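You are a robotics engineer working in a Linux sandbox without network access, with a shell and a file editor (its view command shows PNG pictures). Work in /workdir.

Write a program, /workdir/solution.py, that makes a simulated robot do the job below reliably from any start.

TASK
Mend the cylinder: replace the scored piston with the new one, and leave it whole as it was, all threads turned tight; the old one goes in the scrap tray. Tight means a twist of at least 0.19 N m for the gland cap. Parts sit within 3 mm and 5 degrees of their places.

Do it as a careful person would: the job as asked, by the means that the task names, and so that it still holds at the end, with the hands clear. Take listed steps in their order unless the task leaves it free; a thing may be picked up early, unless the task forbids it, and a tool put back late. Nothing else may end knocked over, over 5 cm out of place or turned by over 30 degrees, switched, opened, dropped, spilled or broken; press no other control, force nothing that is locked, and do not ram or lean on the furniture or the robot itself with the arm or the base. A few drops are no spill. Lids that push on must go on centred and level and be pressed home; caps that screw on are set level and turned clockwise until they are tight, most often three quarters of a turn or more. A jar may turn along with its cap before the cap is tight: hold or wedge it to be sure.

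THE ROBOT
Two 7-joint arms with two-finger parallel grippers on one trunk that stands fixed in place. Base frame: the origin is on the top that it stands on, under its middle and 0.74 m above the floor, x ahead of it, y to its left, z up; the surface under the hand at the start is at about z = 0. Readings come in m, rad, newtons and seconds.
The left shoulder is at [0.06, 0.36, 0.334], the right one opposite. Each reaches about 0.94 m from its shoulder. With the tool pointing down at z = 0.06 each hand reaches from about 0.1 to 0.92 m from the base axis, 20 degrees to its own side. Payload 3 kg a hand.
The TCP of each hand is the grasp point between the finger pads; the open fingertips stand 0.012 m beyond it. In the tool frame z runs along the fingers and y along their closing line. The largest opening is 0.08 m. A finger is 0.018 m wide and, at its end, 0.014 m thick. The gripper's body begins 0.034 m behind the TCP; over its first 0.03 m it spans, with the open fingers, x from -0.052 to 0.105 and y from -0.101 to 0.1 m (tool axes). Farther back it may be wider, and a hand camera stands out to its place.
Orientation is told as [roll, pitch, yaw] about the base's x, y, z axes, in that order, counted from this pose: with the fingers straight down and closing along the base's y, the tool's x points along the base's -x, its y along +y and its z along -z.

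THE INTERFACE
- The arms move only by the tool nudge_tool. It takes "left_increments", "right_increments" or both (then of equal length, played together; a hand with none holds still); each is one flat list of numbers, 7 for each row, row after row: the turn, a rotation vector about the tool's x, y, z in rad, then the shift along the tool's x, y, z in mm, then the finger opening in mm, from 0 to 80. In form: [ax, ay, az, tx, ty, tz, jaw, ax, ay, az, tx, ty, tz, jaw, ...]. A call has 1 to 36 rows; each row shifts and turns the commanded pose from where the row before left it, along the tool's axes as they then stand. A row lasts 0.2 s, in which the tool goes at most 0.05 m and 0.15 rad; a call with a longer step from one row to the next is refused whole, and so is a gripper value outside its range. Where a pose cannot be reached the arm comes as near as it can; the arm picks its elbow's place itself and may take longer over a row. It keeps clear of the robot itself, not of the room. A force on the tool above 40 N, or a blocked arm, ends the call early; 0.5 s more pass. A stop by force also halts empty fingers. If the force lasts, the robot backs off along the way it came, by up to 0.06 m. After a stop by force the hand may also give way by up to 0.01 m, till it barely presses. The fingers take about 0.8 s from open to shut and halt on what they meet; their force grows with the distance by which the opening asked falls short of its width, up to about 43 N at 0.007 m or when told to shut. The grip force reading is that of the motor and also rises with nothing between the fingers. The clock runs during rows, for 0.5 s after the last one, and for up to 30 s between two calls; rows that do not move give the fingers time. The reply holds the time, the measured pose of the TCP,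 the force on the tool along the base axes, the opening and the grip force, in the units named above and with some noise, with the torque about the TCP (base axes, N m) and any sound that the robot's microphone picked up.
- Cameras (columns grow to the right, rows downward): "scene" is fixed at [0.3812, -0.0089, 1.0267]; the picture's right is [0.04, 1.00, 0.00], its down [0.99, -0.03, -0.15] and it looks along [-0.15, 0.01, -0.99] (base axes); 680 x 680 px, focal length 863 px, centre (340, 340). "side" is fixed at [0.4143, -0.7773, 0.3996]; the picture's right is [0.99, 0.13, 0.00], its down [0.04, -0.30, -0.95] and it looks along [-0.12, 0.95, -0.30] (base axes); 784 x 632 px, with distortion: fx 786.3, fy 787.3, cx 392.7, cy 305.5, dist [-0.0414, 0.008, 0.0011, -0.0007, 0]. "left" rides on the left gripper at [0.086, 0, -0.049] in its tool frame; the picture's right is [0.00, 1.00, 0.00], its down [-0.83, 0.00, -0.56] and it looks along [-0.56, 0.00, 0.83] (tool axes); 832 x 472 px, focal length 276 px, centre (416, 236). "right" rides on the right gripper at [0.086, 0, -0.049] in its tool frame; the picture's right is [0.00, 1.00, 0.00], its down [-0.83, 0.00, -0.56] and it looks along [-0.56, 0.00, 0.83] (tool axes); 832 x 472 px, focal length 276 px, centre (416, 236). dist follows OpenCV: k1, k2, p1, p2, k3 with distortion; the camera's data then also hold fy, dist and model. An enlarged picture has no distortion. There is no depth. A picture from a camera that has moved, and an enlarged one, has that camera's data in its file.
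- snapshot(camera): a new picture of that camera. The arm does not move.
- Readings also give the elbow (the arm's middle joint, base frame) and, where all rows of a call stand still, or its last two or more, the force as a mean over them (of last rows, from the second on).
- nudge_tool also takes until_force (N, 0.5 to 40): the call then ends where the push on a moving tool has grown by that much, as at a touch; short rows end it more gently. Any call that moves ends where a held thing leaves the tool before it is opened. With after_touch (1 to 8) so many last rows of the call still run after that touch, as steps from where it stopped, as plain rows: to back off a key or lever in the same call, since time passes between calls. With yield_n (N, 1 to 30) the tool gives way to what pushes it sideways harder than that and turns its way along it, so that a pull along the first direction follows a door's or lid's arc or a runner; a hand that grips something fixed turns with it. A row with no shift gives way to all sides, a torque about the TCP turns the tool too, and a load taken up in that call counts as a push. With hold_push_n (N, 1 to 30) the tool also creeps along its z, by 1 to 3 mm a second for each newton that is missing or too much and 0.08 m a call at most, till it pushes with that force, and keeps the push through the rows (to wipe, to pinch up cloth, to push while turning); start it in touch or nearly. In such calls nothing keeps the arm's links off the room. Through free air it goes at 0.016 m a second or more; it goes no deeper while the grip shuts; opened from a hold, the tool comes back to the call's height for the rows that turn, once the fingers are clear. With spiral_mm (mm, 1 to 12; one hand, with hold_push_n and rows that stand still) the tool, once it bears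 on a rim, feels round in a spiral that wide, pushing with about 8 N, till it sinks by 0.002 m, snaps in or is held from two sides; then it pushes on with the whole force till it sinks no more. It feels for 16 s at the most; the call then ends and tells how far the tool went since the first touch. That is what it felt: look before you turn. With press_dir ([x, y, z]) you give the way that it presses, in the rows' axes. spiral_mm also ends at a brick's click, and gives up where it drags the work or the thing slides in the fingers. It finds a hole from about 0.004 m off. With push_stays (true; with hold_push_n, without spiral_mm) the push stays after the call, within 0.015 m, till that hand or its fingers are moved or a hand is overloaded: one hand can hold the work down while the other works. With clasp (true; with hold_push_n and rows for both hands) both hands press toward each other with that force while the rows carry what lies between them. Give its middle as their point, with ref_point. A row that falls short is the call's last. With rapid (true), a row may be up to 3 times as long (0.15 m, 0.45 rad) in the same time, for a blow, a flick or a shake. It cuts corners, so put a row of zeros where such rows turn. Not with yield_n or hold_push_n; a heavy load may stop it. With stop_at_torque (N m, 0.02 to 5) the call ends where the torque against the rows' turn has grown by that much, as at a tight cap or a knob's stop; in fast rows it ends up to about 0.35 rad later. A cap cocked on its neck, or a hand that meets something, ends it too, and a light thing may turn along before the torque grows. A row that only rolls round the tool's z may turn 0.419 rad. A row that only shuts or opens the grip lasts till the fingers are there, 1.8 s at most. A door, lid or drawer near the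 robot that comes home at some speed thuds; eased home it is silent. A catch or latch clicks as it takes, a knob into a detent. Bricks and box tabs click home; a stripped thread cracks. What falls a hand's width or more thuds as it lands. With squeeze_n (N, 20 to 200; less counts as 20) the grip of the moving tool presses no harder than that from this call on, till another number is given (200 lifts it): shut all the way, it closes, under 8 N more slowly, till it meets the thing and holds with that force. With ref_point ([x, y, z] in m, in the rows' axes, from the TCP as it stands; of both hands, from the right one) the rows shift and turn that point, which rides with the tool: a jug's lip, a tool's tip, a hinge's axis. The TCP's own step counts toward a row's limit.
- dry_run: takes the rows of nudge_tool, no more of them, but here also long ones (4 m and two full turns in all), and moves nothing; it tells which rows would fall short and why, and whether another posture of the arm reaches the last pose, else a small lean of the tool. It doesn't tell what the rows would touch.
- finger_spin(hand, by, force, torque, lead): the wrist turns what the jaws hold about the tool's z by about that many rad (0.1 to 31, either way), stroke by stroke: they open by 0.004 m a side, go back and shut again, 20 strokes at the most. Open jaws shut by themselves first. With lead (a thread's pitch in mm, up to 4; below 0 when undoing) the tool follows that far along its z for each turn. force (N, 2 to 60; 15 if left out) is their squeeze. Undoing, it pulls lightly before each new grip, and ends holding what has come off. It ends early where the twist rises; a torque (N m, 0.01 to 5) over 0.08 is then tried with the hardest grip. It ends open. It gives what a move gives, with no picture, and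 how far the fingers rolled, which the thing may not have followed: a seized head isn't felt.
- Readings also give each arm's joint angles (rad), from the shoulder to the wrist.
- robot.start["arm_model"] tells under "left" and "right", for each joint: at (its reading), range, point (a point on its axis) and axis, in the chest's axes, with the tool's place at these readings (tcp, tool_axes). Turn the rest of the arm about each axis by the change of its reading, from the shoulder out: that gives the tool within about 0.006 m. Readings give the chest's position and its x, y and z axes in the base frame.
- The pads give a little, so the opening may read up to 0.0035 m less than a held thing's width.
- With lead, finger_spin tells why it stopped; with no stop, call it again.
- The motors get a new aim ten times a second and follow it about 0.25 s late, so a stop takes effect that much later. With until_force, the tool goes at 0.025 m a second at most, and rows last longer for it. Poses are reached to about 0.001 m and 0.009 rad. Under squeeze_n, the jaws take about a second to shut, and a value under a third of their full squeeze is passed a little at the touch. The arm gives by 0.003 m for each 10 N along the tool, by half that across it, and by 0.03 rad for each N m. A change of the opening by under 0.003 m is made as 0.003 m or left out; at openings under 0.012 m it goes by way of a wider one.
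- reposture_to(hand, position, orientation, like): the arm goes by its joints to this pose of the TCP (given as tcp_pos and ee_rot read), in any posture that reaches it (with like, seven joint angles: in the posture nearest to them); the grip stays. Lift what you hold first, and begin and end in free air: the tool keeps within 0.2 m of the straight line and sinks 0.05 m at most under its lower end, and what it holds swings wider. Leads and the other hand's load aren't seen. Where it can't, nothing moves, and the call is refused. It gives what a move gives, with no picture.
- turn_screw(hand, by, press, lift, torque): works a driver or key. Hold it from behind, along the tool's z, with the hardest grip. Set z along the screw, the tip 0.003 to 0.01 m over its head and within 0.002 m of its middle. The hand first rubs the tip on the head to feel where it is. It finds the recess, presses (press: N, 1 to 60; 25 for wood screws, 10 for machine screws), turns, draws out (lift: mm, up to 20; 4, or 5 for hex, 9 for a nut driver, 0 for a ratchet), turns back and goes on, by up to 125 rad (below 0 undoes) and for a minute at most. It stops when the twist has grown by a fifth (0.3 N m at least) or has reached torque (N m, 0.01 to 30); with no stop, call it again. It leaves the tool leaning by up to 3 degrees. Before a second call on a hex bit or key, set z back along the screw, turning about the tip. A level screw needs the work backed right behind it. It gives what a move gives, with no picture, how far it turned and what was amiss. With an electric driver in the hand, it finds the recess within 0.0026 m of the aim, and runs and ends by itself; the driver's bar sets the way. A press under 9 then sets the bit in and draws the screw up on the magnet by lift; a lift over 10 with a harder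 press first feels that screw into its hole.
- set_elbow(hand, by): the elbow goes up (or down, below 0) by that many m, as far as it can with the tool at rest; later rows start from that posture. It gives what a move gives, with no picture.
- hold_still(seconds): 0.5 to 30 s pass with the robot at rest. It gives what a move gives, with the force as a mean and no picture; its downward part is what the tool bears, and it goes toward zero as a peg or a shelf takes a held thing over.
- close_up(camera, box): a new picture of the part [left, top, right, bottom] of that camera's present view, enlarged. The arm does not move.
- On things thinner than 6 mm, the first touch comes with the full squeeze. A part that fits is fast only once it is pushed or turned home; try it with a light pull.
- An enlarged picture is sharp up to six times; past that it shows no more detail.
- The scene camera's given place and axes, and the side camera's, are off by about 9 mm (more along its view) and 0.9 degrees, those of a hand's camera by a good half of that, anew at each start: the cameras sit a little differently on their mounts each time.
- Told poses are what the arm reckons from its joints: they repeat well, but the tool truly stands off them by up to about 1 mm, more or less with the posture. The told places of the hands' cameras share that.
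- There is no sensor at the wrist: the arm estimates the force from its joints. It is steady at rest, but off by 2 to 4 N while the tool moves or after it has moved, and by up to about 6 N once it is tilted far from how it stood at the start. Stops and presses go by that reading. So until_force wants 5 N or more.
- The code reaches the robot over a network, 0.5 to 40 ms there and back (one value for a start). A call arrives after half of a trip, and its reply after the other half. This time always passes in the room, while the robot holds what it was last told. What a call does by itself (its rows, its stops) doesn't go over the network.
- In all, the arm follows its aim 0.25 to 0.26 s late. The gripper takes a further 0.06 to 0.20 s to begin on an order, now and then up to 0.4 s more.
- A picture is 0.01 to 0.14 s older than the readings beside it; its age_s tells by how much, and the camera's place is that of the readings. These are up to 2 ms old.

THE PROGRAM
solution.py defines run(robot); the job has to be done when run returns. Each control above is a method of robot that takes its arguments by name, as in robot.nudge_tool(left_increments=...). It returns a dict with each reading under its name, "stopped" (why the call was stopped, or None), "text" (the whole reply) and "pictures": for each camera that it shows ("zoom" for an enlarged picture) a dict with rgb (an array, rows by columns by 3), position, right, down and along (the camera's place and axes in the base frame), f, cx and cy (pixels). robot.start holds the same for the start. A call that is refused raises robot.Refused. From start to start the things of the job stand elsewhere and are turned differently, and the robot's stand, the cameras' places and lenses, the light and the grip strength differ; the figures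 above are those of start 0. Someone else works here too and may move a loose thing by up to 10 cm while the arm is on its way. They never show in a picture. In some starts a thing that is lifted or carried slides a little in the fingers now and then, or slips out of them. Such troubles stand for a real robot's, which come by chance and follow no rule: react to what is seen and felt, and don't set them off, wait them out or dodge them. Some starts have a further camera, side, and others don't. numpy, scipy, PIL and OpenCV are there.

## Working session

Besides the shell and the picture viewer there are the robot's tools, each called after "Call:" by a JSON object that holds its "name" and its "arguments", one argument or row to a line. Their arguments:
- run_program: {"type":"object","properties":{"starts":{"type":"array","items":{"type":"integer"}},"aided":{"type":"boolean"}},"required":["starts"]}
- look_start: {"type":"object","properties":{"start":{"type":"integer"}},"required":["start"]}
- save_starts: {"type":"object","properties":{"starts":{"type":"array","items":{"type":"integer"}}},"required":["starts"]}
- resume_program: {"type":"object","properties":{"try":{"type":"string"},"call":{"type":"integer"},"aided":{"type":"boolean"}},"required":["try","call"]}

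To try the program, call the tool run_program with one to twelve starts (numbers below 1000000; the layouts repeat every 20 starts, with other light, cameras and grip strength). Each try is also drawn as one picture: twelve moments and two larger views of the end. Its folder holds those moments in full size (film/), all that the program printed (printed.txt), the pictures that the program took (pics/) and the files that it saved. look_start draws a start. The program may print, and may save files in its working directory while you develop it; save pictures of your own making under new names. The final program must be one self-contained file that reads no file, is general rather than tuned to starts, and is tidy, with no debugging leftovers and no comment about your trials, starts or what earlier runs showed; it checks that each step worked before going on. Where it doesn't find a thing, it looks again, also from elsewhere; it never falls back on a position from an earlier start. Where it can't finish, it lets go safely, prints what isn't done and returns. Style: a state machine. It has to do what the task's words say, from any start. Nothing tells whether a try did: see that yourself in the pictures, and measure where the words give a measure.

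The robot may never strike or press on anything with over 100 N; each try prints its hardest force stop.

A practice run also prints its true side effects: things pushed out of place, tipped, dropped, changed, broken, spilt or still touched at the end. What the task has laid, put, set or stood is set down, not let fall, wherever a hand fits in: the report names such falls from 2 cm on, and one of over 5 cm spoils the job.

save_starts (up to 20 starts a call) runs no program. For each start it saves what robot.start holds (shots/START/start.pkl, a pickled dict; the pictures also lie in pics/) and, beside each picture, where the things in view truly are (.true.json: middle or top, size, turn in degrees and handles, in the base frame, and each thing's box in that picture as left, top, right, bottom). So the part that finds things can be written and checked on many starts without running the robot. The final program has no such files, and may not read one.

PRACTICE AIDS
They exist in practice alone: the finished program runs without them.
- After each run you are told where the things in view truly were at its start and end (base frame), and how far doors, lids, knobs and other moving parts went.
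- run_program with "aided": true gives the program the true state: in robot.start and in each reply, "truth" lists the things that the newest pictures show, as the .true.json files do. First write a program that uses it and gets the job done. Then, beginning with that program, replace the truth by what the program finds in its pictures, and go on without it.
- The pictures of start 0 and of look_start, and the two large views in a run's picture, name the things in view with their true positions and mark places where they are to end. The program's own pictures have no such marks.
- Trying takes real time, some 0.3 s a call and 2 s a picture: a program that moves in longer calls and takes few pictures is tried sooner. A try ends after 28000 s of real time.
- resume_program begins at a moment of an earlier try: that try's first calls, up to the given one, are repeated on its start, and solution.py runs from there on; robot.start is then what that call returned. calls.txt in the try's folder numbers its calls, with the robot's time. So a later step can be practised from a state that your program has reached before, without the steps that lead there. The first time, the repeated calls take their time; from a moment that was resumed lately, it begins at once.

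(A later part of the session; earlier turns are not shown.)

```bash
cd /workdir && ls && ls dev && wc -l dev/p*.py && cat build.sh
```

```text
build.sh
dev
pics
runs
shots
solution.py
start0
cal.pkl
chaos.py
chaos_skew.py
chroma.py
dbg.py
dbgrun.py
e1.py
e2.py
e3.py
e4.py
e5.py
e6.py
e7.py
e8.py
final.py
lg.sh
lib0.py
lib1.py
lib2.py
mock.py
mont.py
p1_head.py
p2_motion.py
p3_room.py
p4_sight.py
p5_parts.py
p6_things.py
p7_job.py
show.py
t1.py
t2.py
t3.py
t4.py
t5.py
t6.py
tight.py
v1
v2
v3
v4
vm.py
vt.py
   58 dev/p1_head.py
  188 dev/p2_motion.py
   51 dev/p3_room.py
  101 dev/p4_sight.py
  132 dev/p5_parts.py
  200 dev/p6_things.py
  682 dev/p7_job.py
 1412 total
#!/bin/bash
cd /workdir
cat dev/p1_head.py dev/p2_motion.py dev/p3_room.py dev/p4_sight.py dev/p5_parts.py dev/p6_things.py dev/p7_job.py > dev/final.py
if [ "$1" = dev ]; then cat dev/final.py dev/dbg.py dev/dbgrun.py ${2:+dev/$2} > solution.py; else cp dev/final.py solution.py; fi
python3 -c "import ast;ast.parse(open('solution.py').read())" && python3 -c "import solution" && echo built
```

```bash
cd /workdir && cat dev/p1_*.py dev/p2_*.py
```

```text
"""Replace the scored piston of a clamped cylinder, with the left arm and its hand camera.

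The job is a state machine (class Job). After every step, and after anything that goes wrong, it
looks the table over and picks the next step from what it sees. Lengths are in m and angles in rad.
"""
from contextlib import suppress
from dataclasses import dataclass, field, replace
from enum import Enum, auto
from itertools import product

import cv2
import numpy as np
from scipy.optimize import least_squares, minimize
from scipy.spatial import KDTree
from scipy.spatial.transform import Rotation

UP = np.array([0.0, 0.0, 1.0])


class Trouble(Exception):
    """A step did not work."""


class Stuck(Trouble):
    """The arm's own joints or body kept it from getting there."""


def at(point, z):
    """The point straight above or below `point` at height z."""
    return np.array([point[0], point[1], z])


def apart(first, second):
    """The level distance between points."""
    return np.linalg.norm((first - second)[..., :2], axis=-1)


def unit(vector):
    return vector / max(np.linalg.norm(vector), 1e-12)


def heading(angle):
    return np.array([np.cos(angle), np.sin(angle), 0.0])


def across(axis):
    """Two unit vectors at right angles to an axis and to each other."""
    first = unit(np.cross(axis, [1.0, 0, 0] if abs(axis[0]) < 0.8 else [0, 1.0, 0]))
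    return first, np.cross(axis, first)


def turn(vector):
    """The matrix of a rotation vector."""
    return Rotation.from_rotvec(vector).as_matrix()


def wrap(angle):
    return (angle + np.pi) % (2 * np.pi) - np.pi


# ---------------------------------------------------------------- the arms

FINGERS_DOWN = np.diag([-1.0, 1.0, -1.0])
ROW_SHIFT, CARRY_SHIFT, ROW_TURN, ROW_ROLL, CALL_ROWS = 0.04, 0.018, 0.14, 0.4, 36
WIDE_OPEN = 0.08


@dataclass
class Pose:
    """A TCP pose: a yaw that counts whole turns, then a lean of the wrist (its direction times its angle)."""
    pos: np.ndarray
    yaw: float = 0.0
    lean: np.ndarray = field(default_factory=lambda: np.zeros(2))

    @classmethod
    def pitched(cls, pos, yaw, pitch):
        """A pose that leans about the fingers' closing line; above 0 the camera is on the upper side."""
        return cls(np.array(pos, float), yaw, pitch * heading(yaw)[:2])

    @classmethod
    def from_axes(cls, pos, axes, near_yaw):
        back = -axes[:, 2]
        lean = unit(back[:2]) * np.arctan2(np.hypot(*back[:2]), back[2])
        level = turn([lean[1], -lean[0], 0]) @ axes @ FINGERS_DOWN
        return cls(np.array(pos, float), near_yaw + wrap(np.arctan2(level[1, 0], level[0, 0]) - near_yaw), lean)

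    @property
    def axes(self):
        return turn([-self.lean[1], self.lean[0], 0]) @ turn(self.yaw * UP) @ FINGERS_DOWN

    @property
    def pitch(self):
        return self.lean @ heading(self.yaw)[:2]

    def height(self, z):
        return replace(self, pos=at(self.pos, z))

    def shifted(self, shift):
        return replace(self, pos=self.pos + shift)

    def toward(self, other, part):
        return Pose(self.pos + part * (other.pos - self.pos), self.yaw + part * (other.yaw - self.yaw),
                    self.lean + part * (other.lean - self.lean))

    def gap(self, other):
        """The distance and (at most) the angle to another pose."""
        return (np.linalg.norm(other.pos - self.pos),
                abs(other.yaw - self.yaw) + np.linalg.norm(other.lean - self.lean))


def rows_between(start, goal, jaw, shift=ROW_SHIFT, angle=ROW_TURN):
    """The rows of nudge_tool that lead straight from one pose to another."""
    distance, turning = start.gap(goal)
    count = int(np.ceil(max(distance / shift, turning / angle) - 1e-9))
    poses = [start] + [start.toward(goal, (i + 1) / count) for i in range(count)]
    return [[*Rotation.from_matrix(a.axes.T @ b.axes).as_rotvec(), *(a.axes.T @ (b.pos - a.pos) * 1000), jaw * 1000]
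            for a, b in zip(poses, poses[1:])]


class Hand:
    """One arm. Moves are queued with to, roll, open, shut and wait, and played by go."""

    def __init__(self, robot, side):
        self.robot, self.side, self.readings = robot, side, robot.start
        model = robot.start["arm_model"][side]
        self.shoulder = np.array(robot.start["chest position"]) + model["point"][0]
        self.wrist_sign = np.sign(model["axis"][6][2])
        self.wrist_range = np.sort(self.wrist_sign * np.array(model["range"][6]))
        self.queue, self.aim, self.jaw = [], self.pose, WIDE_OPEN

    def read(self, name):
        return self.readings[f"{self.side}_{name}"]

    def bearing(self, pos):
        return np.arctan2(pos[1] - self.shoulder[1], pos[0] - self.shoulder[0])

    @property
    def wrist(self):
        return self.wrist_sign * self.read("joint angles")[6]

    @property
    def pose(self):
        """The measured pose."""
        pos, axes = self.read("tcp_pos"), Rotation.from_euler("xyz", self.read("ee_rot")).as_matrix() @ FINGERS_DOWN
        return Pose.from_axes(pos, axes, self.bearing(pos) + self.wrist)

    def yaw_range(self, pos=None):
        """The yaws that the last joint allows: here by its reading, elsewhere by the arm's bearing."""
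        return (self.aim.yaw - self.wrist if pos is None else self.bearing(pos)) + self.wrist_range + [0.33, -0.3]

    def grips(self, width):
        return self.jaw == 0 and -0.004 < self.read("opening") - width < 0.0015

    def to(self, *goals, shift=ROW_SHIFT):
        for goal in goals:
            self.queue += rows_between(self.aim, goal, self.jaw, shift)
            self.aim = goal
        return self

    def roll(self, yaw, rise=0.0, angle=ROW_ROLL):
        """Turn about the upright tool's z alone; `rise` follows a thread."""
        goal = replace(self.aim.shifted(rise * UP), yaw=yaw)
        self.queue += rows_between(self.aim, goal, self.jaw, angle=angle)
        self.aim = goal
        return self

    def open(self, width):
        changed, self.jaw = width != self.jaw, width
        return self.wait(int(changed))

    def shut(self):
        return self.open(0.0)

    def wait(self, rows=1):
        self.queue += [[0] * 6 + [self.jaw * 1000]] * rows
        return self

    def increments(self, rows):
        return {f"{self.side}_increments": [round(float(number), 6) for row in rows for number in row]}

    def play(self, **options):
        """Play the queue; returns why it was stopped, if it was."""
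        rows, self.queue = self.queue, []
        for first in range(0, len(rows), CALL_ROWS):
            self.readings = self.robot.nudge_tool(**self.increments(rows[first:first + CALL_ROWS]), **options)
            if self.readings["stopped"]:
                return self.readings["stopped"]
        return None

    def check_arrival(self, stopped, slack=0.006):
        distance, angle = self.pose.gap(self.aim)
        if stopped:
            raise (Stuck if "robot's body" in stopped else Trouble)(stopped)
        if distance > slack or angle > 0.08:
            raise Stuck("the arm fell short")

    def go(self, free=True, slack=0.006, **options):
        """Play the queue to its end. In free air the readings also correct the reckoned aim."""
        self.check_arrival(self.play(**options), slack)
        if free and self.pose.gap(self.aim)[0] > 0.003:
            self.aim = self.pose
        elif free:
            self.aim = replace(self.aim.toward(self.pose, 0.15), pos=self.aim.toward(self.pose, 0.35).pos)

    def feel(self, pos, force=7.0):
        """Go slowly and straight toward a point, and slower near it; returns whether something was touched."""
        start, way = self.aim, unit(pos - self.aim.pos)
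        nearly = pos - way * min(0.014, np.linalg.norm(pos - start.pos))
        self.to(replace(start, pos=nearly), shift=0.003).to(replace(start, pos=pos), shift=0.0015)
        stopped = self.play(until_force=force)
        if stopped and "the force on the tool" in stopped:
            self.aim = start.shifted(way * ((self.pose.pos - start.pos) @ way))
            return True
        self.check_arrival(stopped)
        return False

    def spiral(self, radius):
        """Press down and feel round for the hole."""
        down = [float(x) for x in self.aim.axes.T @ -UP]
        self.wait(9).play(hold_push_n=10, spiral_mm=radius * 1000, press_dir=down)
        self.aim = self.pose

    def screw(self, yaw, rise, angle, torque):
        """Roll till the twist has grown by `torque`; returns whether it has."""
        stopped = self.roll(yaw, rise, angle).play(stop_at_torque=torque)
        if stopped and "torque grew" in stopped:
            self.aim = self.pose
            return True
        self.check_arrival(stopped)
        return False

    def reposture(self, goal):
        """Go to a pose by the joints, into the posture nearest to the one that the arm began in."""
        angles = Rotation.from_matrix(goal.axes @ FINGERS_DOWN).as_euler("xyz")
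        self.readings = self.robot.reposture_to(hand=self.side, position=goal.pos.tolist(), orientation=angles.tolist(),
                                                like=list(self.robot.start[f"{self.side}_joint angles"]))
        self.queue, self.aim = [], self.pose

    def reaches(self, *poses):
        """Whether the arm can go through these poses, clear of the robot itself."""
        rows = [row for start, goal in zip((self.aim,) + poses, poses)
                for row in rows_between(start, goal, self.jaw, shift=0.15, angle=0.6)]
        try:
            return not rows or "every row is in reach" in self.robot.dry_run(**self.increments(rows))["text"]
        except self.robot.Refused:
            return False
```

```bash
cd /workdir && cat dev/p3_*.py dev/p4_*.py dev/p5_*.py
```

```text
# ---------------------------------------------------------------- room for the hand

def hand_boxes(width, jaw):
    """Corner pairs in the tool frame, for either side of it: the room that the fingertips and the fingers
    sweep when they shut from `jaw` to `width`, then the gripper's body, the camera and the wrist."""
    return np.array([[[-0.009, width / 2, -0.012], [0.009, jaw / 2 + 0.016, 0.012]],
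                     [[-0.012, width / 2, -0.034], [0.012, jaw / 2 + 0.03, -0.012]],
                     [[-0.052, -0.103, -0.11], [0.035, 0.103, -0.034]],
                     [[0.03, -0.035, -0.11], [0.106, 0.035, -0.034]],
                     [[-0.07, -0.07, -0.17], [0.07, 0.07, -0.11]],
                     [[-0.11, -0.11, -0.3], [0.11, 0.11, -0.17]]])


OPEN_HAND, FINGERS, BODY = hand_boxes(0, WIDE_OPEN), slice(0, 2), slice(2, None)


def finger_outlines(pose):
    """The corners of each open finger."""
    corners = np.array([corner for box in hand_boxes(WIDE_OPEN, WIDE_OPEN)[FINGERS] for corner in product(*box.T)])
    return [pose.pos + (corners * [1, side, 1]) @ pose.axes.T for side in (1, -1)]


def heights_of(boxes, pose):
    """How high each of the hand's boxes is above the table."""
    x, y, z = pose.axes[2]
    return pose.pos[2] + (boxes * [x, -abs(y), z]).min(axis=1).sum(axis=1)


def clearances(boxes, pose, obstacles):
    """The least distance from each of the hand's boxes to the obstacle points."""
    local = (obstacles - pose.pos) @ pose.axes
    local[:, 1] = np.abs(local[:, 1])
    outside = np.maximum(boxes[:, None, 0] - local, local - boxes[:, None, 1]).clip(0)
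    return np.sqrt(np.einsum("ijk,ijk->ij", outside, outside).min(axis=1))


def tube_points(foot, axis, radius, low, high, spacing=0.012):
    """Points all round a cylinder."""
    first, second = across(axis)
    angles = np.linspace(0, 2 * np.pi, max(8, int(2 * np.pi * radius / spacing)), endpoint=False)
    ring = radius * (np.outer(np.cos(angles), first) + np.outer(np.sin(angles), second))
    heights = np.linspace(low, high, 1 + int(np.ceil((high - low) / spacing)))
    return (foot + ring[None] + heights[:, None, None] * axis).reshape(-1, 3)


def sheet_points(corner, first, second, spacing=0.015):
    """Points all over a parallelogram."""
    a, b = (np.linspace(0, 1, 2 + int(np.linalg.norm(edge) / spacing)) for edge in (first, second))
    return (corner + a[:, None, None] * first + b[None, :, None] * second).reshape(-1, 3)


# ---------------------------------------------------------------- pictures

MAT, BRASS, RED, BLUE, PALE, DARK, BROWN = np.eye(7, dtype=np.float32)


def ramp(values, low, high):
    return np.clip((values - low) / (high - low), 0, 1)


def log_colours(rgb):
    """Redness and blueness against green, and brightness, all as logarithms."""
    red, green, blue = cv2.split(np.log(cv2.GaussianBlur(rgb.astype(np.float32), (0, 0), 0.8) + 6))
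    return np.dstack([red - green, blue - green, green])


def sort_colours(rgb, mat):
    """How much each pixel belongs to each colour. The mat's own colour stands for the light."""
    redness, blueness, brightness = cv2.split(log_colours(rgb) - mat)
    green = 1 - ramp(np.hypot(redness, blueness), 0.09, 0.17)
    red = ramp(redness, 0.6, 0.9)
    brass = ramp(-blueness, 0.14, 0.32) * (1 - red)
    blue = ramp(blueness - redness, 0.12, 0.32)
    plain = np.clip(1 - green - red - brass - blue, 0, 1)
    shade = np.median(brightness[green > 0.5]) if green.mean() > 0.05 else 0.0
    light = ramp(brightness - shade, -0.25, 0.05)
    pale, dark, warm = plain * light, plain * (1 - light), ramp(redness - blueness, 0.2, 0.32)
    return np.dstack([green, brass, red, blue, pale, dark * (1 - warm), dark * warm]).astype(np.float32)


class View:
    """A picture sorted into colours, with the place of its camera."""

    def __init__(self, picture, mat, mount):
        self.colours = sort_colours(picture["rgb"], mat)
        self.focus, self.centre = picture["f"], np.array([picture["cx"], picture["cy"]]) - 0.5
        self.told_eye = np.array(picture["position"])
        self.told_axes = np.column_stack([unit(np.array(picture[key])) for key in ("right", "down", "along")])
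        self.eye, self.axes = self.mounted(mount)

    def mounted(self, mount):
        """The camera's place and axes, if it sits off its told place by this shift and turn."""
        return self.told_eye + self.told_axes @ mount[:3], self.told_axes @ turn(mount[3:])

    def project(self, points):
        local = (points - self.eye) @ self.axes
        return self.centre + self.focus * local[..., :2] / np.maximum(local[..., 2:], 0.01)

    def on_level(self, pixels, z):
        """The points at height z that these pixels show."""
        flat_rays = (np.asarray(pixels, float) - self.centre) / self.focus
        rays = flat_rays @ self.axes[:, :2].T + self.axes[:, 2]
        return self.eye + rays * (z - self.eye[2]) / np.minimum(rays[..., 2:], -0.05)

    def outlines(self, colour, least):
        """The outlines of the patches of a colour that have at least so many pixels, largest first."""
        mask = np.uint8(self.colours @ colour > 0.5)
        outlines = cv2.findContours(mask, cv2.RETR_EXTERNAL, cv2.CHAIN_APPROX_NONE)[0]
        return sorted((o[:, 0] for o in outlines if cv2.contourArea(o) >= least), key=cv2.contourArea, reverse=True)

    def blobs(self, colour, radius, least=0.12):
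        """The middles of whole blobs of a colour and about this radius on the table, clearest first."""
        share, size = self.colours @ colour, int(radius * self.focus / self.eye[2]) | 1
        response = cv2.GaussianBlur(share, (0, 0), 0.5 * size) - cv2.GaussianBlur(share, (0, 0), 1.4 * size)
        peaks = (response == cv2.dilate(response, np.ones((size, size)))) & (response > least)
        peaks = np.pad(peaks[size:-size, size:-size], size)
        return np.argwhere(peaks)[np.argsort(-response[peaks]), ::-1]

    def covered(self, pixels, points):
        """Which pixels lie within the outline of these points."""
        outline = cv2.convexHull(np.float32(self.project(points)))
        return np.array([cv2.pointPolygonTest(outline, (float(u), float(v)), False) > 0 for u, v in pixels], bool)

    def share(self, colour, points):
        """The share of these points that show a colour; those outside the picture do not."""
        pixels = np.float32(self.project(points))[None]
        return cv2.remap(self.colours @ colour, pixels, None, cv2.INTER_LINEAR).mean()


class Camera:
    """A hand's camera, with what has been learnt of its light and its mount."""

    def __init__(self, robot, name):
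        self.robot, self.name = robot, name
        self.mat, self.mount = None, np.zeros(6)

    def look(self):
        picture = self.robot.snapshot(camera=self.name)["pictures"][self.name]
        if self.mat is None:
            upper_half = picture["rgb"][:len(picture["rgb"]) // 2]
            self.mat = np.median(log_colours(upper_half), axis=(0, 1))
        return View(picture, self.mat, self.mount)

    def zoom(self, view, point, radius):
        """An enlarged picture of what lies round a point in the present view."""
        size = np.array(view.colours.shape[1::-1])
        half = int(np.clip(radius * view.focus / np.linalg.norm(point - view.eye), 40, size[1] / 2))
        middle = np.clip(view.project(point), half, size - half).astype(int)
        box = [int(edge) for edge in (*(middle - half), *(middle + half))]
        return View(self.robot.close_up(camera=self.name, box=box)["pictures"]["zoom"], self.mat, self.mount)


# ---------------------------------------------------------------- matching round parts to pictures
# A profile lists (radius, height, colour of the surface that leads there) from a part's foot up, in mm.
# A colour of full weight must not show round its surface; one of less weight may.

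ANY = np.zeros(7, np.float32)
STEEL, WORN_STEEL = PALE + 0.8 * (DARK + BROWN) + 0.2 * MAT, 0.95 * (PALE + DARK + BROWN)
RUST, RUBBER = BROWN + 0.6 * BRASS + 0.4 * DARK, DARK + 0.9 * BROWN
CAP_BODY = ((0, 0, ANY), (26.9, 0, BRASS), (26.9, 22, BRASS), (10, 25, BRASS), (8, 28, RUBBER))
CAP_ALONE = CAP_BODY + ((0, 28, ANY),)
CAP_ON_ROD = CAP_BODY + ((7.2, 28, ANY), (7.2, 45, ANY), (0, 46, ANY))
OLD_TIP = ((7, 70, ANY), (7, 83.5, ANY), (7.2, 83.5, RED), (7.2, 93, RED), (5.7, 94.3, RED), (0, 94.3, RED))
OLD_PISTON = ((0, 0, ANY), (18, 0, RUST), (18, 22, RUST), (9, 22, RUST), (7, 24, ANY), (7, 83.5, WORN_STEEL)) + OLD_TIP[2:]
NEW_HEAD = ((0, 0, ANY), (18, 0, ANY), (18, 4.7, ANY), (18, 8.7, BLUE), (18, 12.2, ANY), (18, 18.4, BRASS), (18, 20.5, ANY))
NEW_UPRIGHT = NEW_HEAD + ((17, 21.7, PALE), (7, 21.7, PALE), (7, 92.5, ANY), (5.5, 94.3, ANY), (0, 94.3, PALE))
NEW_TILTED = NEW_HEAD + ((17, 21.7, ANY), (7, 21.7, STEEL), (7, 92.5, STEEL), (5.5, 94.3, ANY), (0, 94.3, ANY))
GOOD_MATCH, FAIR_MATCH = 0.7, 0.5
CIRCLE = np.exp(2j * np.pi * np.arange(32) / 32)


@dataclass
class Place:
    """Where a round part is: the middle of its foot, its axis, and how well the pictures bear that out."""
    foot: np.ndarray
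    axis: np.ndarray = field(default_factory=UP.copy)
    score: float = 0.0

    @property
    def tilted(self):
        return bool(abs(self.axis[2]) < 0.975)

    @property
    def upright(self):
        return bool(self.axis[2] > 0.997)

    @property
    def heading(self):
        return np.arctan2(self.axis[1], self.axis[0])

    def point(self, height):
        return self.foot + height * self.axis


def paint(view, profile, place):
    """Paint a part as the view would show it: surface n as n, the margin round it as n + len(profile).

    Returns the painted window, where that lies in the picture, and how much of the part is in the picture.
    """
    radii, heights = np.array([knot[:2] for knot in profile]).T / 1000
    first, second = across(place.axis)
    circle = np.outer(CIRCLE.real, first) + np.outer(CIRCLE.imag, second)
    rings = view.project(place.point(heights[:, None, None]) + radii[:, None, None] * circle)
    margin = int(np.clip(0.0025 * view.focus / np.linalg.norm(place.foot - view.eye), 2, 30))
    size = view.colours.shape[1::-1]
    low = np.clip(rings.min(axis=(0, 1)) - margin - 1, 0, np.subtract(size, 1)).astype(int)
    high = np.clip(rings.max(axis=(0, 1)) + margin + 2, low + 1, size).astype(int)
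    labels = np.zeros((high - low)[::-1], np.uint8)
    inside = ((rings >= 0) & (rings < size)).all(axis=2).mean()
    rings = np.int32(np.round((rings - low) * 16))
    eye_height = (view.eye - place.foot) @ place.axis
    far_first = sorted(range(1, len(profile)), reverse=True,
                       key=lambda n: (abs(heights[n - 1] + heights[n] - 2 * eye_height), max(radii[n - 1], radii[n])))
    hulls = {n: cv2.convexHull(rings[n - 1:n + 1].reshape(-1, 2)) for n in far_first}
    for n in far_first:
        cv2.polylines(labels, [hulls[n]], True, n + len(profile), 2 * margin, shift=4)
    for n in far_first:
        cv2.fillConvexPoly(labels, hulls[n], n, shift=4)
    return labels, (slice(low[1], high[1]), slice(low[0], high[0])), inside


def match(view, profile, place):
    """From 0 to 1: how far the part's surfaces show their colours, and the margins round them do not."""
    labels, window, inside = paint(view, profile, place)
    colours = np.array([knot[2] for knot in profile])
    wanted = np.vstack([colours, (colours < 1) * colours.any(axis=1, keepdims=True)])
    painted = labels > 0
    labels = labels[painted]
    agreement = np.einsum("ij,ij->i", view.colours[window][painted], wanted[labels])
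    counts = np.bincount(labels, minlength=len(wanted)) * wanted.any(axis=1)
    means = (np.bincount(labels, agreement, len(wanted)) / np.maximum(counts, 1)).reshape(2, -1)
    weights = np.sqrt(counts).reshape(2, -1)
    if weights.sum(axis=1).min() < 5:
        return 0.0
    surfaces = np.exp(np.average(np.log(0.03 + 0.97 * means[0]), weights=weights[0]))
    return min(1, inside + 0.1) * surfaces * np.average(means[1], weights=weights[1])


def fit(views, profile, guess, shifts, turns=(), pivot=0.0):
    """The best match near a guess. The part may move along `shifts` and turn about `turns`, at height `pivot`."""
    def moved(amounts):
        axis = turn(amounts[len(shifts):] @ np.reshape(turns, (-1, 3))) @ guess.axis
        return Place(guess.point(pivot) + amounts[:len(shifts)] @ np.array(shifts) - pivot * axis, axis)

    def misfit(amounts):
        return -np.mean([match(view, profile, moved(amounts)) for view in views])

    best = np.zeros(len(shifts) + len(turns))
    for step in (1.0, -0.3) if len(best) < 5 else (1.0, -0.7, 0.3):
        simplex = np.vstack([best, best + step * np.eye(len(best))])
        result = minimize(misfit, best, method="Nelder-Mead",
                          options=dict(initial_simplex=simplex, xatol=0.02, fatol=1.0, maxfev=50 * len(best)))
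        best = result.x
    return replace(moved(best), score=-result.fun)


def sideways(step=0.004):
    """Shifts for a part whose height is known."""
    return step * np.eye(3)[:2]


def anyways(view, point):
    """Shifts for a part that may be anywhere: across the line of sight, and along it."""
    sight = point - view.eye
    return np.vstack([0.02 * np.linalg.norm(sight) * np.array(across(unit(sight))), 0.04 * sight])


def calibrate(sightings, height):
    """The camera's mount and the place of a fixed point of known height, from (view, point as seen) pairs."""
    def misses(unknown):
        mount, point = unknown[:6], at(unknown[6:], height)
        rows = [mount[:3] / 0.007, mount[3:] / 0.01]
        for view, seen in sightings:
            eye, axes = view.mounted(mount)
            sight = (seen - view.eye) @ view.axes
            miss = (point - eye) @ axes - sight
            along = miss @ unit(sight)
            rows += [(miss - along * unit(sight)) / 0.0004, [along / (0.025 * np.linalg.norm(sight))]]
        return np.concatenate(rows)

    result = least_squares(misses, np.r_[np.zeros(6), sightings[-1][1][:2]], x_scale=0.001)
    return result.x[:6], at(result.x[6:], height), np.abs(result.fun[6:]).max()
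```

```bash
cd /workdir && cat dev/p6_*.py
```

```text
# ---------------------------------------------------------------- the things on the table

@dataclass
class Oblong:
    """A thing with a rectangular outline of one colour."""
    middle: np.ndarray
    along: np.ndarray

    @classmethod
    def find(cls, view, near=None):
        for outline in view.outlines(cls.COLOUR, 1000):
            middle, size, angle = cv2.minAreaRect(np.float32(view.on_level(outline, cls.OUTLINE_HEIGHT)[:, :2] * 1000))
            middle, excess = at(middle, 0) / 1000, np.sort(size) / 1000 - [cls.WIDTH, cls.LENGTH]
            if excess.min() > -0.015 and excess.max() < 0.05 and (near is None or apart(middle, near) < 0.03):
                return cls(middle, heading(np.radians(angle + 90 * (size[1] > size[0]))))
        return None

    def spans(self, point, margin=0.015):
        """Whether a point is over it, or within a margin of that."""
        offset = np.abs((point - self.middle) @ np.column_stack([self.along, np.cross(UP, self.along)]))
        return (offset < np.array([self.LENGTH, self.WIDTH]) / 2 + margin).all()

    def point(self, along, across_it, z=0.0):
        return at(self.middle + along * self.along + across_it * np.cross(UP, self.along), z)


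class Tray(Oblong):
    COLOUR, LENGTH, WIDTH, HEIGHT, OUTLINE_HEIGHT, FLOOR = RED, 0.16, 0.12, 0.035, 0.021, 0.004

    def holds(self, view, part):
        """Whether a part's thick end shows clearly in it."""
        blobs = view.blobs(part.colour, part.radius, least=0.31)
        return any(self.spans(point, margin=0) for point in view.on_level(blobs, part.radius))

    def points(self):
        corners = [self.point(a * self.LENGTH / 2, b * self.WIDTH / 2) for a, b in ((1, 1), (-1, 1), (-1, -1), (1, -1))]
        return np.vstack([sheet_points(corners[i], corners[i - 1] - corners[i], self.HEIGHT * UP) for i in range(4)])


class Fixture(Oblong):
    """The plate with the cylinder clamped in its middle."""
    COLOUR, LENGTH, WIDTH, OUTLINE_HEIGHT = DARK, 0.136, 0.104, 0.01
    # half length, half width and top of the plate, the flange, the clamps and the two ports
    BLOCKS = ((0.068, 0.052, 0.014), (0.035, 0.035, 0.026), (0.056, 0.009, 0.037), (0.008, 0.038, 0.047), (0.008, 0.038, 0.07))
    BARREL_RADIUS, RIM = 0.024, 0.089

    def points(self):
        tops = [sheet_points(self.point(-a, -b, top), 2 * a * self.along, 2 * b * np.cross(UP, self.along), 0.011)
                for a, b, top in self.BLOCKS]
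        return np.vstack(tops + [tube_points(self.middle, UP, self.BARREL_RADIUS, 0.03, self.RIM)])


@dataclass
class Leaflet:
    """The tent of instructions, known by the foot of the page that faces the robot."""
    foot: np.ndarray
    behind: np.ndarray
    reach: float
    WIDTH, HEIGHT, RUN = 0.42, 0.265, 0.13

    @classmethod
    def find(cls, view):
        points = view.on_level(np.vstack(view.outlines(PALE, 2000) + [np.zeros((0, 2))]), 0)
        points = points[(points[:, 0] > 0.3) & (points[:, 0] < 0.61) & (np.abs(points[:, 1]) < 0.55)]
        edge = points[:0]
        for angle in np.radians(np.arange(-45, 46)):
            depths = points @ heading(angle)
            counts, limits = np.histogram(depths, np.arange(-0.2, 1, 0.002))
            on_line = np.abs(depths - limits[np.convolve(counts, np.ones(3), "same").argmax()] - 0.001) < 0.003
            if on_line.sum() > len(edge):
                edge, behind = points[on_line], heading(angle)
        if len(edge) < 50:
            return None
        along = np.cross(UP, behind)
        low, high = np.percentile(edge @ along, [1, 99])
        foot = behind * np.mean(edge @ behind) + along * (low + high) / 2
        return cls(foot, behind, max(cls.WIDTH - (high - low) / 2, (high - low) / 2))

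    def points(self):
        half = self.reach * np.cross(UP, self.behind)
        return sheet_points(self.foot - half, 2 * half, self.RUN * self.behind + self.HEIGHT * UP)


@dataclass(frozen=True)
class Grip:
    """Where the fingers close on a part: across its axis or, `aside` from that, on two end faces.

    They line up a fallen part by themselves if they come at it up to `skew` out of square.
    """
    height: float
    width: float
    skew: float = 0.0
    aside: float = 0.0

    @property
    def jaw(self):
        return self.width + 0.016

    @property
    def boxes(self):
        return hand_boxes(self.width, self.jaw)


@dataclass(frozen=True, eq=False)
class Part:
    """A loose round part."""
    name: str
    upright: tuple      # its profile as it shows when it stands
    tilted: tuple       # and when it does not
    colour: np.ndarray  # of the blob that its thick end makes in a picture
    sure: float         # the score from which one picture shows that it stands
    blind: float        # within this angle from its axis, too little of it shows to know it by
    radius: float       # of its thick end
    length: float
    droop: float        # of its axis when it lies on its side
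    steady: float       # the tilt from which it surely comes to stand by itself
    grips: tuple        # the first is the one to fit it with
    MIDDLE = 0.013      # the height of the thick end's middle

    def profile(self, place):
        return self.tilted if place.tilted else self.upright

    def points(self, place):
        return np.vstack([tube_points(place.foot, place.axis, self.radius, 0, 0.024),
                          tube_points(place.foot, place.axis, 0.007, 0, self.length)])

    def worth(self, view, place, wariness=2):
        """The score of a match, less if the part is seen end on."""
        side_on, blind = np.linalg.norm(np.cross(place.axis, unit(place.foot - view.eye))), wariness * self.blind
        return place.score * (1 if side_on >= blind else side_on / blind)

    def fit_level(self, view, guess):
        """Match it resting as in the guess, but shifted or, if it is tilted, turned."""
        return fit([view], self.profile(guess), guess, sideways(), [0.1 * UP] * guess.tilted, self.MIDDLE)

    def fit_free(self, views, guess):
        shifts, turns = anyways(views[0], guess.foot) / 2, 0.2 * np.array(across(guess.axis))
        return fit(views, self.profile(guess), guess, shifts, turns, self.MIDDLE)

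    def fit_fallen(self, view, pixel):
        """Match it resting anyhow, with its thick end near this pixel."""
        guesses = [seen_at(view, pixel, self.radius, axis) for axis in ALL_AXES]
        guesses = [replace(guess, score=match(view, self.profile(guess), guess)) for guess in guesses]
        guesses.sort(key=lambda guess: -self.worth(view, guess))
        distinct = [guess for n, guess in enumerate(guesses) if all(guess.axis @ other.axis < 0.7 for other in guesses[:n])]
        return max((self.fit_free([view], guess) for guess in distinct[:3]), key=lambda place: self.worth(view, place))

    def fit_jointly(self, views, places):
        """Match it in two views at once, either way round, if the places that they gave one by one agree."""
        sights = [unit(place.point(self.MIDDLE) - view.eye) for view, place in zip(views, places)]
        flats = [np.eye(3) - np.outer(sight, sight) for sight in sights]
        middle = np.linalg.solve(sum(flats), sum(flat @ view.eye for flat, view in zip(flats, views)))
        if np.linalg.norm(flats[0] @ (middle - views[0].eye)) > 0.008 or not -0.02 < middle[2] < 0.14:
            return Place(middle)
        best = max((self.fit_free(views, Place(middle - self.MIDDLE * place.axis, place.axis)) for place in places),
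                   key=lambda place: place.score)
        best = max(best, self.fit_free(views, Place(best.point(0.022), -best.axis)), key=lambda place: place.score)
        if best.upright:
            best.axis = UP
        lowest = self.points(best)[:, 2].min()
        return replace(best, foot=best.foot - UP * lowest * (lowest < 0.003))


PISTON = dict(sure=0.65, blind=0.2, radius=0.018, length=0.094, droop=0.15, steady=0.24, grips=(
    Grip(0.08, 0.014, 0.35), Grip(0.058, 0.014, 0.5), Grip(0.037, 0.014, 0.25), Grip(0.011, 0.036, 0.2),
    Grip(0.011, 0.022, 0.3, aside=0.021)))
OLD = Part("scored piston", OLD_PISTON, OLD_PISTON, BROWN, **PISTON)
NEW = Part("new piston", NEW_UPRIGHT, NEW_TILTED, PALE + 6 * BLUE, **PISTON)
CAP = Part("gland cap", CAP_ALONE, CAP_ALONE, BRASS, sure=0.87, blind=0.0, radius=0.027, length=0.028, droop=0.0,
           steady=0.6, grips=(Grip(0.015, 0.054), Grip(0.012, 0.025, aside=0.024)))
ALL_AXES = [UP, -UP] + [heading(angle) * np.cos(rise) + UP * np.sin(rise)
                        for rise in (-0.15, 0.3, 0.9) for angle in np.arange(16) * np.pi / 8]


class Search:
    """The search for a part that may rest anyhow: its glimpses, and the best place on which two views agree."""

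    def __init__(self, part):
        self.part, self.glimpses, self.best = part, [], Place(np.zeros(3))

    def add(self, looks):
        """Take in the enlarged views from one more viewpoint, each with its blob's pixel."""
        earlier = list(self.glimpses)
        for close, pixel in looks:
            place = self.part.fit_fallen(close, pixel)
            if self.part.worth(close, place) > FAIR_MATCH:
                self.glimpses.append((close, place))
                joint = [self.part.fit_jointly([close, view], [place, other]) for view, other in earlier]
                self.best = max([self.best] + joint, key=lambda place: place.score)

    @property
    def in_vain(self):
        return self.best.score < FAIR_MATCH


def seen_at(view, pixel, z, axis=UP):
    """The place of a part whose thick end's middle shows in this pixel and is at height z."""
    return Place(view.on_level(pixel, z) - Part.MIDDLE * axis, axis)
```

```bash
cd /workdir && sed -n 1,340p dev/p7_*.py
```

```text
# ---------------------------------------------------------------- the job

BORE_FLOOR, CAP_HOME = 0.026, 0.074             # the heights of a piston's foot and of the tight cap's
THREAD, LEAD = 6 * np.pi, 0.0015 / (2 * np.pi)  # the cap's thread: its length, and its rise for each rad
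STOP_TWIST, TIGHT_TWIST, TIGHT_SQUEEZE = 0.3, 0.38, 24
ABOVE_ALL = 0.135
MOST_PITCH, RIGHTING_PITCH = 1.1, 0.7
GRIP_PITCHES = (0.0, 0.18, -0.18, 0.36, -0.36, 0.45, -0.45, 0.6, RIGHTING_PITCH, 0.8, 0.95)
SKEWS = (0, 0.5, -0.5, 1, -1)
MOST_TROUBLES, MOST_STEPS, MOST_STROKES = 30, 250, 10

PARKED = Pose(np.array([0.45, -0.6, 0.4]), -0.5)
OVERVIEW = Pose.pitched([0.3, -0.03, 0.36], 0.0, 0.18)
SIDE_VIEWS = (Pose.pitched([0.36, -0.2, 0.34], 0.0, 0.45), Pose.pitched([0.42, 0.2, 0.34], 0.0, 0.45),
              Pose.pitched([0.46, -0.03, 0.36], 0.0, 0.65), Pose.pitched([0.3, 0.03, 0.34], 0.0, 0.65))


class State(Enum):
    PREPARE = auto()
    ASSESS = auto()
    MEASURE = auto()
    UNSCREW = auto()
    TAKE = auto()
    PUT_DOWN = auto()
    SCRAP = auto()
    INSERT = auto()
    SEAT = auto()
    TIGHTEN = auto()
    RECOVER = auto()
    RELEASE = auto()
    UNTANGLE = auto()
    DONE = auto()


def clears_table(grip, pose):
    return heights_of(grip.boxes, pose).min() > 0.001


@dataclass
class Hold:
    """A part in the fingers, with its place in the tool frame."""
    part: Part
    grip: Grip
    place: Place

    @classmethod
    def of(cls, part, grip, place, pose):
        axis = unit(pose.axes.T @ place.axis * ([0, 1, 0] if grip.aside else [1, 0, 1]))
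        return cls(part, grip, Place(pose.axes.T @ (place.point(grip.height) - pose.pos) - grip.height * axis, axis))

    @property
    def standing_pitch(self):
        """The hand's pitch at which the part is upright."""
        return np.arctan2(self.place.axis[0], -self.place.axis[2])

    def ways_down(self):
        """The (cost, pitch, whether it then stands) of setting it down. It may settle a little by itself."""
        if self.grip.aside:
            return [(10.0, 0.0, False)]
        stand, side, ways = self.standing_pitch, np.pi / 2 + self.part.droop, set()
        for exact, slack, stands in ((stand, self.part.steady, True), (wrap(stand + side), 0.24, False),
                                     (wrap(stand - side), 0.24, False)):
            for pitch in (exact - np.clip(exact, -ease, ease) for ease in np.linspace(0, slack, 4)):
                if abs(pitch) <= MOST_PITCH and clears_table(self.grip, self.pose_on(np.zeros(3), 0, pitch)):
                    ways.add((10 * (not stands) + 6 * abs(exact - pitch) + 2 * abs(pitch), round(pitch, 4), stands))
        return sorted(ways)

    def place_at(self, pose):
        return Place(pose.pos + pose.axes @ self.place.foot, pose.axes @ self.place.axis)

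    def pose_on(self, spot, yaw, pitch):
        """The pose in which the part's middle is over a spot and its lowest point at the spot's height."""
        place = self.place_at(Pose.pitched(np.zeros(3), yaw, pitch))
        lowest = self.part.points(place)[:, 2].min()
        return Pose.pitched(spot - at(place.point(self.part.length / 2), lowest), yaw, pitch)


@dataclass
class Option:
    """A pose to grip or let go in; `then` is one for the part's first grip that has to be possible afterwards."""
    cost: float
    pose: Pose
    grip: Grip
    then: Pose = None


class Job:
    """Each state is the method of that name, which returns the next state or raises Trouble."""

    def __init__(self, robot):
        self.robot = robot
        self.hand, self.idle_hand, self.camera = Hand(robot, "left"), Hand(robot, "right"), Camera(robot, "left")
        self.fixture = self.tray = self.leaflet = None
        self.places, self.unfound = {}, {}
        self.sightings, self.calibrated = [], False
        self.wanted = self.blocked = self.hold = None
        self.chosen, self.failed, self.troubles = None, [], 0
        self.parked = self.scrapped = self.fitted = self.capped = self.tight = False

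    def run(self):
        state = State.PREPARE
        for _ in range(MOST_STEPS):
            if state is State.DONE:
                print("Done: the new piston is in, the cap is tight and the scored piston is in the scrap tray.")
                return
            if self.troubles >= MOST_TROUBLES:
                break
            try:
                state = getattr(self, state.name.lower())()
            except (Trouble, self.robot.Refused) as trouble:
                print(f"{state.name}: {trouble}")
                state = self.remedy(state, trouble)
                self.troubles += 1
        self.give_up()

    def remedy(self, state, trouble):
        """The state that follows on a trouble."""
        if state is State.RECOVER and self.hold:
            return State.RELEASE
        return State.UNTANGLE if state is State.ASSESS and isinstance(trouble, Stuck) else State.RECOVER

    def on_axis(self, z):
        return at(self.fixture.middle, z)

    def in_bore(self):
        return Place(self.on_axis(BORE_FLOOR))

    def inside(self, part):
        """Whether a piston is taken to be in the bore."""
        return part in self.places and self.places[part].foot[2] == BORE_FLOOR

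    # ------------------------------------------------------------ states

    def prepare(self):
        """Take the right arm out of the way."""
        idle = self.idle_hand
        idle.queue, idle.aim = [], idle.pose
        idle.to(idle.aim.height(max(idle.aim.pos[2], 0.34)), PARKED).go()
        self.parked = True
        self.hand.to(self.hand.aim.height(max(self.hand.aim.pos[2], 0.34)))
        return State.ASSESS

    def assess(self):
        """Look the table over, from other places too till every part is accounted for, and choose the next step."""
        finders = {CAP: self.find_cap, OLD: self.find_old, NEW: self.find_new}
        self.unfound = {part: Search(part) for part in finders}
        for pose in self.viewpoints():
            self.travel(pose)
            view = self.camera.look()
            self.tray = Tray.find(view) or self.tray
            if self.hold:
                return State.SCRAP if self.hold.part is OLD else State.PUT_DOWN
            if pose is OVERVIEW:
                self.leaflet = Leaflet.find(view) or self.leaflet
            if not self.calibrated and CAP in self.unfound:
                self.find_cylinder(view)
            if self.fixture and self.tray:
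                self.unfound = {part: search for part, search in self.unfound.items() if not finders[part](view)}
            if not self.unfound:
                break
        return self.next_step()

    def measure(self):
        """See the cap from two opposite sides, which gives both the cylinder's axis and the camera's mount."""
        low, _ = self.hover_over_cylinder()
        for yaw in (low + np.pi, low):
            self.hand.roll(yaw).wait().go()
            view, cap = self.cap_on_cylinder(self.camera.look())
            if cap.score < GOOD_MATCH:
                raise Trouble("the cap does not look as it should")
            self.sightings.append((view, cap.point(Part.MIDDLE)))
        mount, middle, worst = calibrate(self.sightings, CAP_HOME + Part.MIDDLE)
        if worst > 5:
            raise Trouble("the views of the cap disagree")
        self.camera.mount, self.fixture.middle, self.calibrated = mount, at(middle, 0), True
        return State.UNSCREW

    def unscrew(self):
        """Undo the cap stroke by stroke, till a light pull lifts it."""
        hand, self.tight = self.hand, False
        low, high = self.hover_over_cylinder()
        foot = self.inspect_cap().foot[2]
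        for _ in range(MOST_STROKES):
            self.grip_cap(foot, low)
            rise = np.clip(CAP_HOME + THREAD * LEAD - foot, 0, (high - low) * LEAD)
            hand.roll(high, rise).go(free=False)
            foot, turned = foot + rise, hand.aim
            if rise < (high - low) * LEAD and not hand.feel(turned.pos + 0.008 * UP, 10):
                self.lift(Hold.of(CAP, CAP.grips[0], Place(self.on_axis(foot)), turned))
                return State.PUT_DOWN
        raise Trouble("the cap does not come off")

    def take(self):
        """Pick up the wanted part, after a close look at it."""
        hand, part, place = self.hand, self.wanted, self.places[self.wanted]
        option = self.choose(self.grips_on(part, place), part)
        pose, grip = option.pose, option.grip
        hand.open(WIDE_OPEN)
        self.travel(pose.shifted(0.052 * UP))
        if not self.inside(part):
            pose, place = self.home_in(part, place, pose)
            self.places[part] = place
            if self.crowding(pose, grip, self.obstacles(part)) == np.inf:
                self.failed.append(pose)
                return State.TAKE
        hand.open(grip.jaw).go()
        if hand.feel(pose.pos):
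            if hand.aim.pos[2] > pose.pos[2] + 0.006:
                raise Trouble(f"the fingers met something on their way to the {part.name}")
            pose = hand.aim.shifted(0.001 * UP)
            hand.to(pose)
        hand.shut().go(free=False, squeeze_n=200)
        if not hand.grips(grip.width):
            raise Trouble(f"the fingers missed the {part.name}")
        self.lift(Hold.of(part, grip, place, pose))
        if part is OLD:
            return State.SCRAP
        if not place.upright or grip is not part.grips[0] or abs(pose.pitch) > 0.4:
            return State.PUT_DOWN
        return State.INSERT if part is NEW else State.SEAT

    def put_down(self):
        """Stand the held part on a free spot of the table, or else lay it there so that the next grip can."""
        hold, part = self.hold, self.hold.part
        obstacles, options = self.obstacles(part), []
        for spot in (np.array([x, y, 0]) for x in np.arange(0.18, 0.47, 0.04) for y in np.arange(-0.4, 0.41, 0.04)):
            room = apart(obstacles, spot).min()
            if room < 0.055 or self.tray.spans(spot) or self.from_shoulders(spot) < 0.25:
                continue
            cost = 10 * apart(spot, self.fixture.middle) + 20 * max(0, 0.09 - room) + self.cramping(spot)
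            for option, stands in self.ways_onto(spot, cost):
                place = hold.place_at(option.pose)
                rightings = [self.pose_for(place, part.grips[0], yaw, RIGHTING_PITCH)
                             for yaw in self.yaws(spot, place.heading, 2 * np.pi)]
                options += [option] if stands else [replace(option, then=pose) for pose in rightings]
        self.set_down(options, MAT, 0.04)
        return State.ASSESS

    def scrap(self):
        """Set the scored piston down in the tray."""
        spots = [self.tray.point(a, b, Tray.FLOOR) for a in (0, -0.03, 0.03) for b in (0, -0.018, 0.018)]
        self.set_down([option for spot in spots for option, _ in
                       self.ways_onto(spot, 20 * apart(spot, self.tray.middle) + self.cramping(spot))], RED, 0.032)
        self.scrapped = True
        return State.ASSESS

    def insert(self):
        """Lower the new piston down to the floor of the bore."""
        self.mate(BORE_FLOOR, surely_home=0.005, surely_in=0.03)
        self.places[NEW], self.fitted = self.in_bore(), True
        return State.ASSESS

    def seat(self):
        """Lower the cap over the rod onto the start of its thread."""
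        self.mate(CAP_HOME + THREAD * LEAD, surely_home=0.002, surely_in=0.019)
        return State.TIGHTEN

    def tighten(self):
        """Screw the cap down, the last stretch slowly, till it bears the twist and is back at its height."""
        hand = self.hand
        low, high = self.hover_over_cylinder()
        cap = self.inspect_cap()
        if cap.foot[2] > CAP_HOME + THREAD * LEAD + 0.0025 or apart(cap.foot, self.fixture.middle) > 0.0025:
            print("The cap does not sit on its thread.")
            return State.UNSCREW
        to_go, squeeze = np.clip((cap.foot[2] - CAP_HOME) / LEAD, 0, THREAD), TIGHT_SQUEEZE
        for _ in range(MOST_STROKES):
            self.grip_cap(CAP_HOME + to_go * LEAD, high, squeeze)
            quick = np.clip(to_go - 2.0, 0, high - low)
            met = (hand.screw(high - quick, -quick * LEAD, ROW_ROLL, STOP_TWIST)
                   or hand.screw(low, -min(high - quick - low, to_go - quick) * LEAD, 0.1, STOP_TWIST))
            to_go = max(0.0, to_go - (high - hand.aim.yaw))
            twist = self.twist_borne() if met or to_go == 0 else 0.0
            if twist >= TIGHT_TWIST:
                break
            if twist > TIGHT_TWIST / 2:
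                squeeze += 5
        else:
            raise Trouble("the cap does not come tight")
        hand.to(hand.aim.height(ABOVE_ALL + 0.012)).wait().go()
        if self.inspect_cap().foot[2] > CAP_HOME + 0.0015:
            print("The cap is stuck short of its place.")
            return State.UNSCREW
        self.tight = True
        return State.ASSESS

    def recover(self):
        """Keep what is still safely held, let go of anything else, and rise clear."""
        hand = self.hand
        self.failed += [self.chosen] if self.chosen else []
        self.chosen, hand.queue = None, []
        hand.wait().play()
        hand.aim = hand.pose
        if self.hold and not hand.grips(self.hold.grip.width):
            self.hold = None
        if not self.hold and hand.jaw == 0 and hand.read("opening") > 0.005:
            hand.open(min(WIDE_OPEN, hand.read("opening") + 0.012))
        self.rise()
        return State.ASSESS if self.parked else State.PREPARE

    def release(self):
        """Lower what cannot be carried away till it rests on something, and let go of it."""
        hand = self.hand
        hand.queue, hand.aim = [], hand.pose
        with suppress(Trouble):
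            hand.feel(at(hand.aim.pos, 0.01))
        hand.aim = hand.pose
        self.failed.append(hand.aim)
        self.let_go()
        return State.ASSESS

    def untangle(self):
        """Free an arm that has got stuck aloft, by going back to the overview in its first posture."""
        self.hand.reposture(OVERVIEW)
        return State.ASSESS

    def give_up(self):
        """Let go safely and say what is left to do."""
        for step in (self.recover, self.put_down, self.recover, self.release):
            try:
                if self.hold or step == self.recover:
                    step()
            except (Trouble, self.robot.Refused) as trouble:
                print(f"While stopping: {trouble}")
        left = [text for done, text in ((self.scrapped, "the scored piston is not in the scrap tray"),
                                        (self.fitted, "the new piston is not in the cylinder"),
                                        (self.tight, "the cap has not been put back and tightened")) if not done]
        print(f"Not finished: {'; '.join(left) or 'the last check was not passed'}.")

    # ------------------------------------------------------------ looking

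    def viewpoints(self):
        """The overview, then other poses in reach, which shift a little with every trouble."""
        yield OVERVIEW
        shift = 0.04 * heading(2.4 * self.troubles) * bool(self.troubles)
        yield from filter(self.hand.reaches, (pose.shifted(shift) for pose in SIDE_VIEWS))

    def next_step(self):
```

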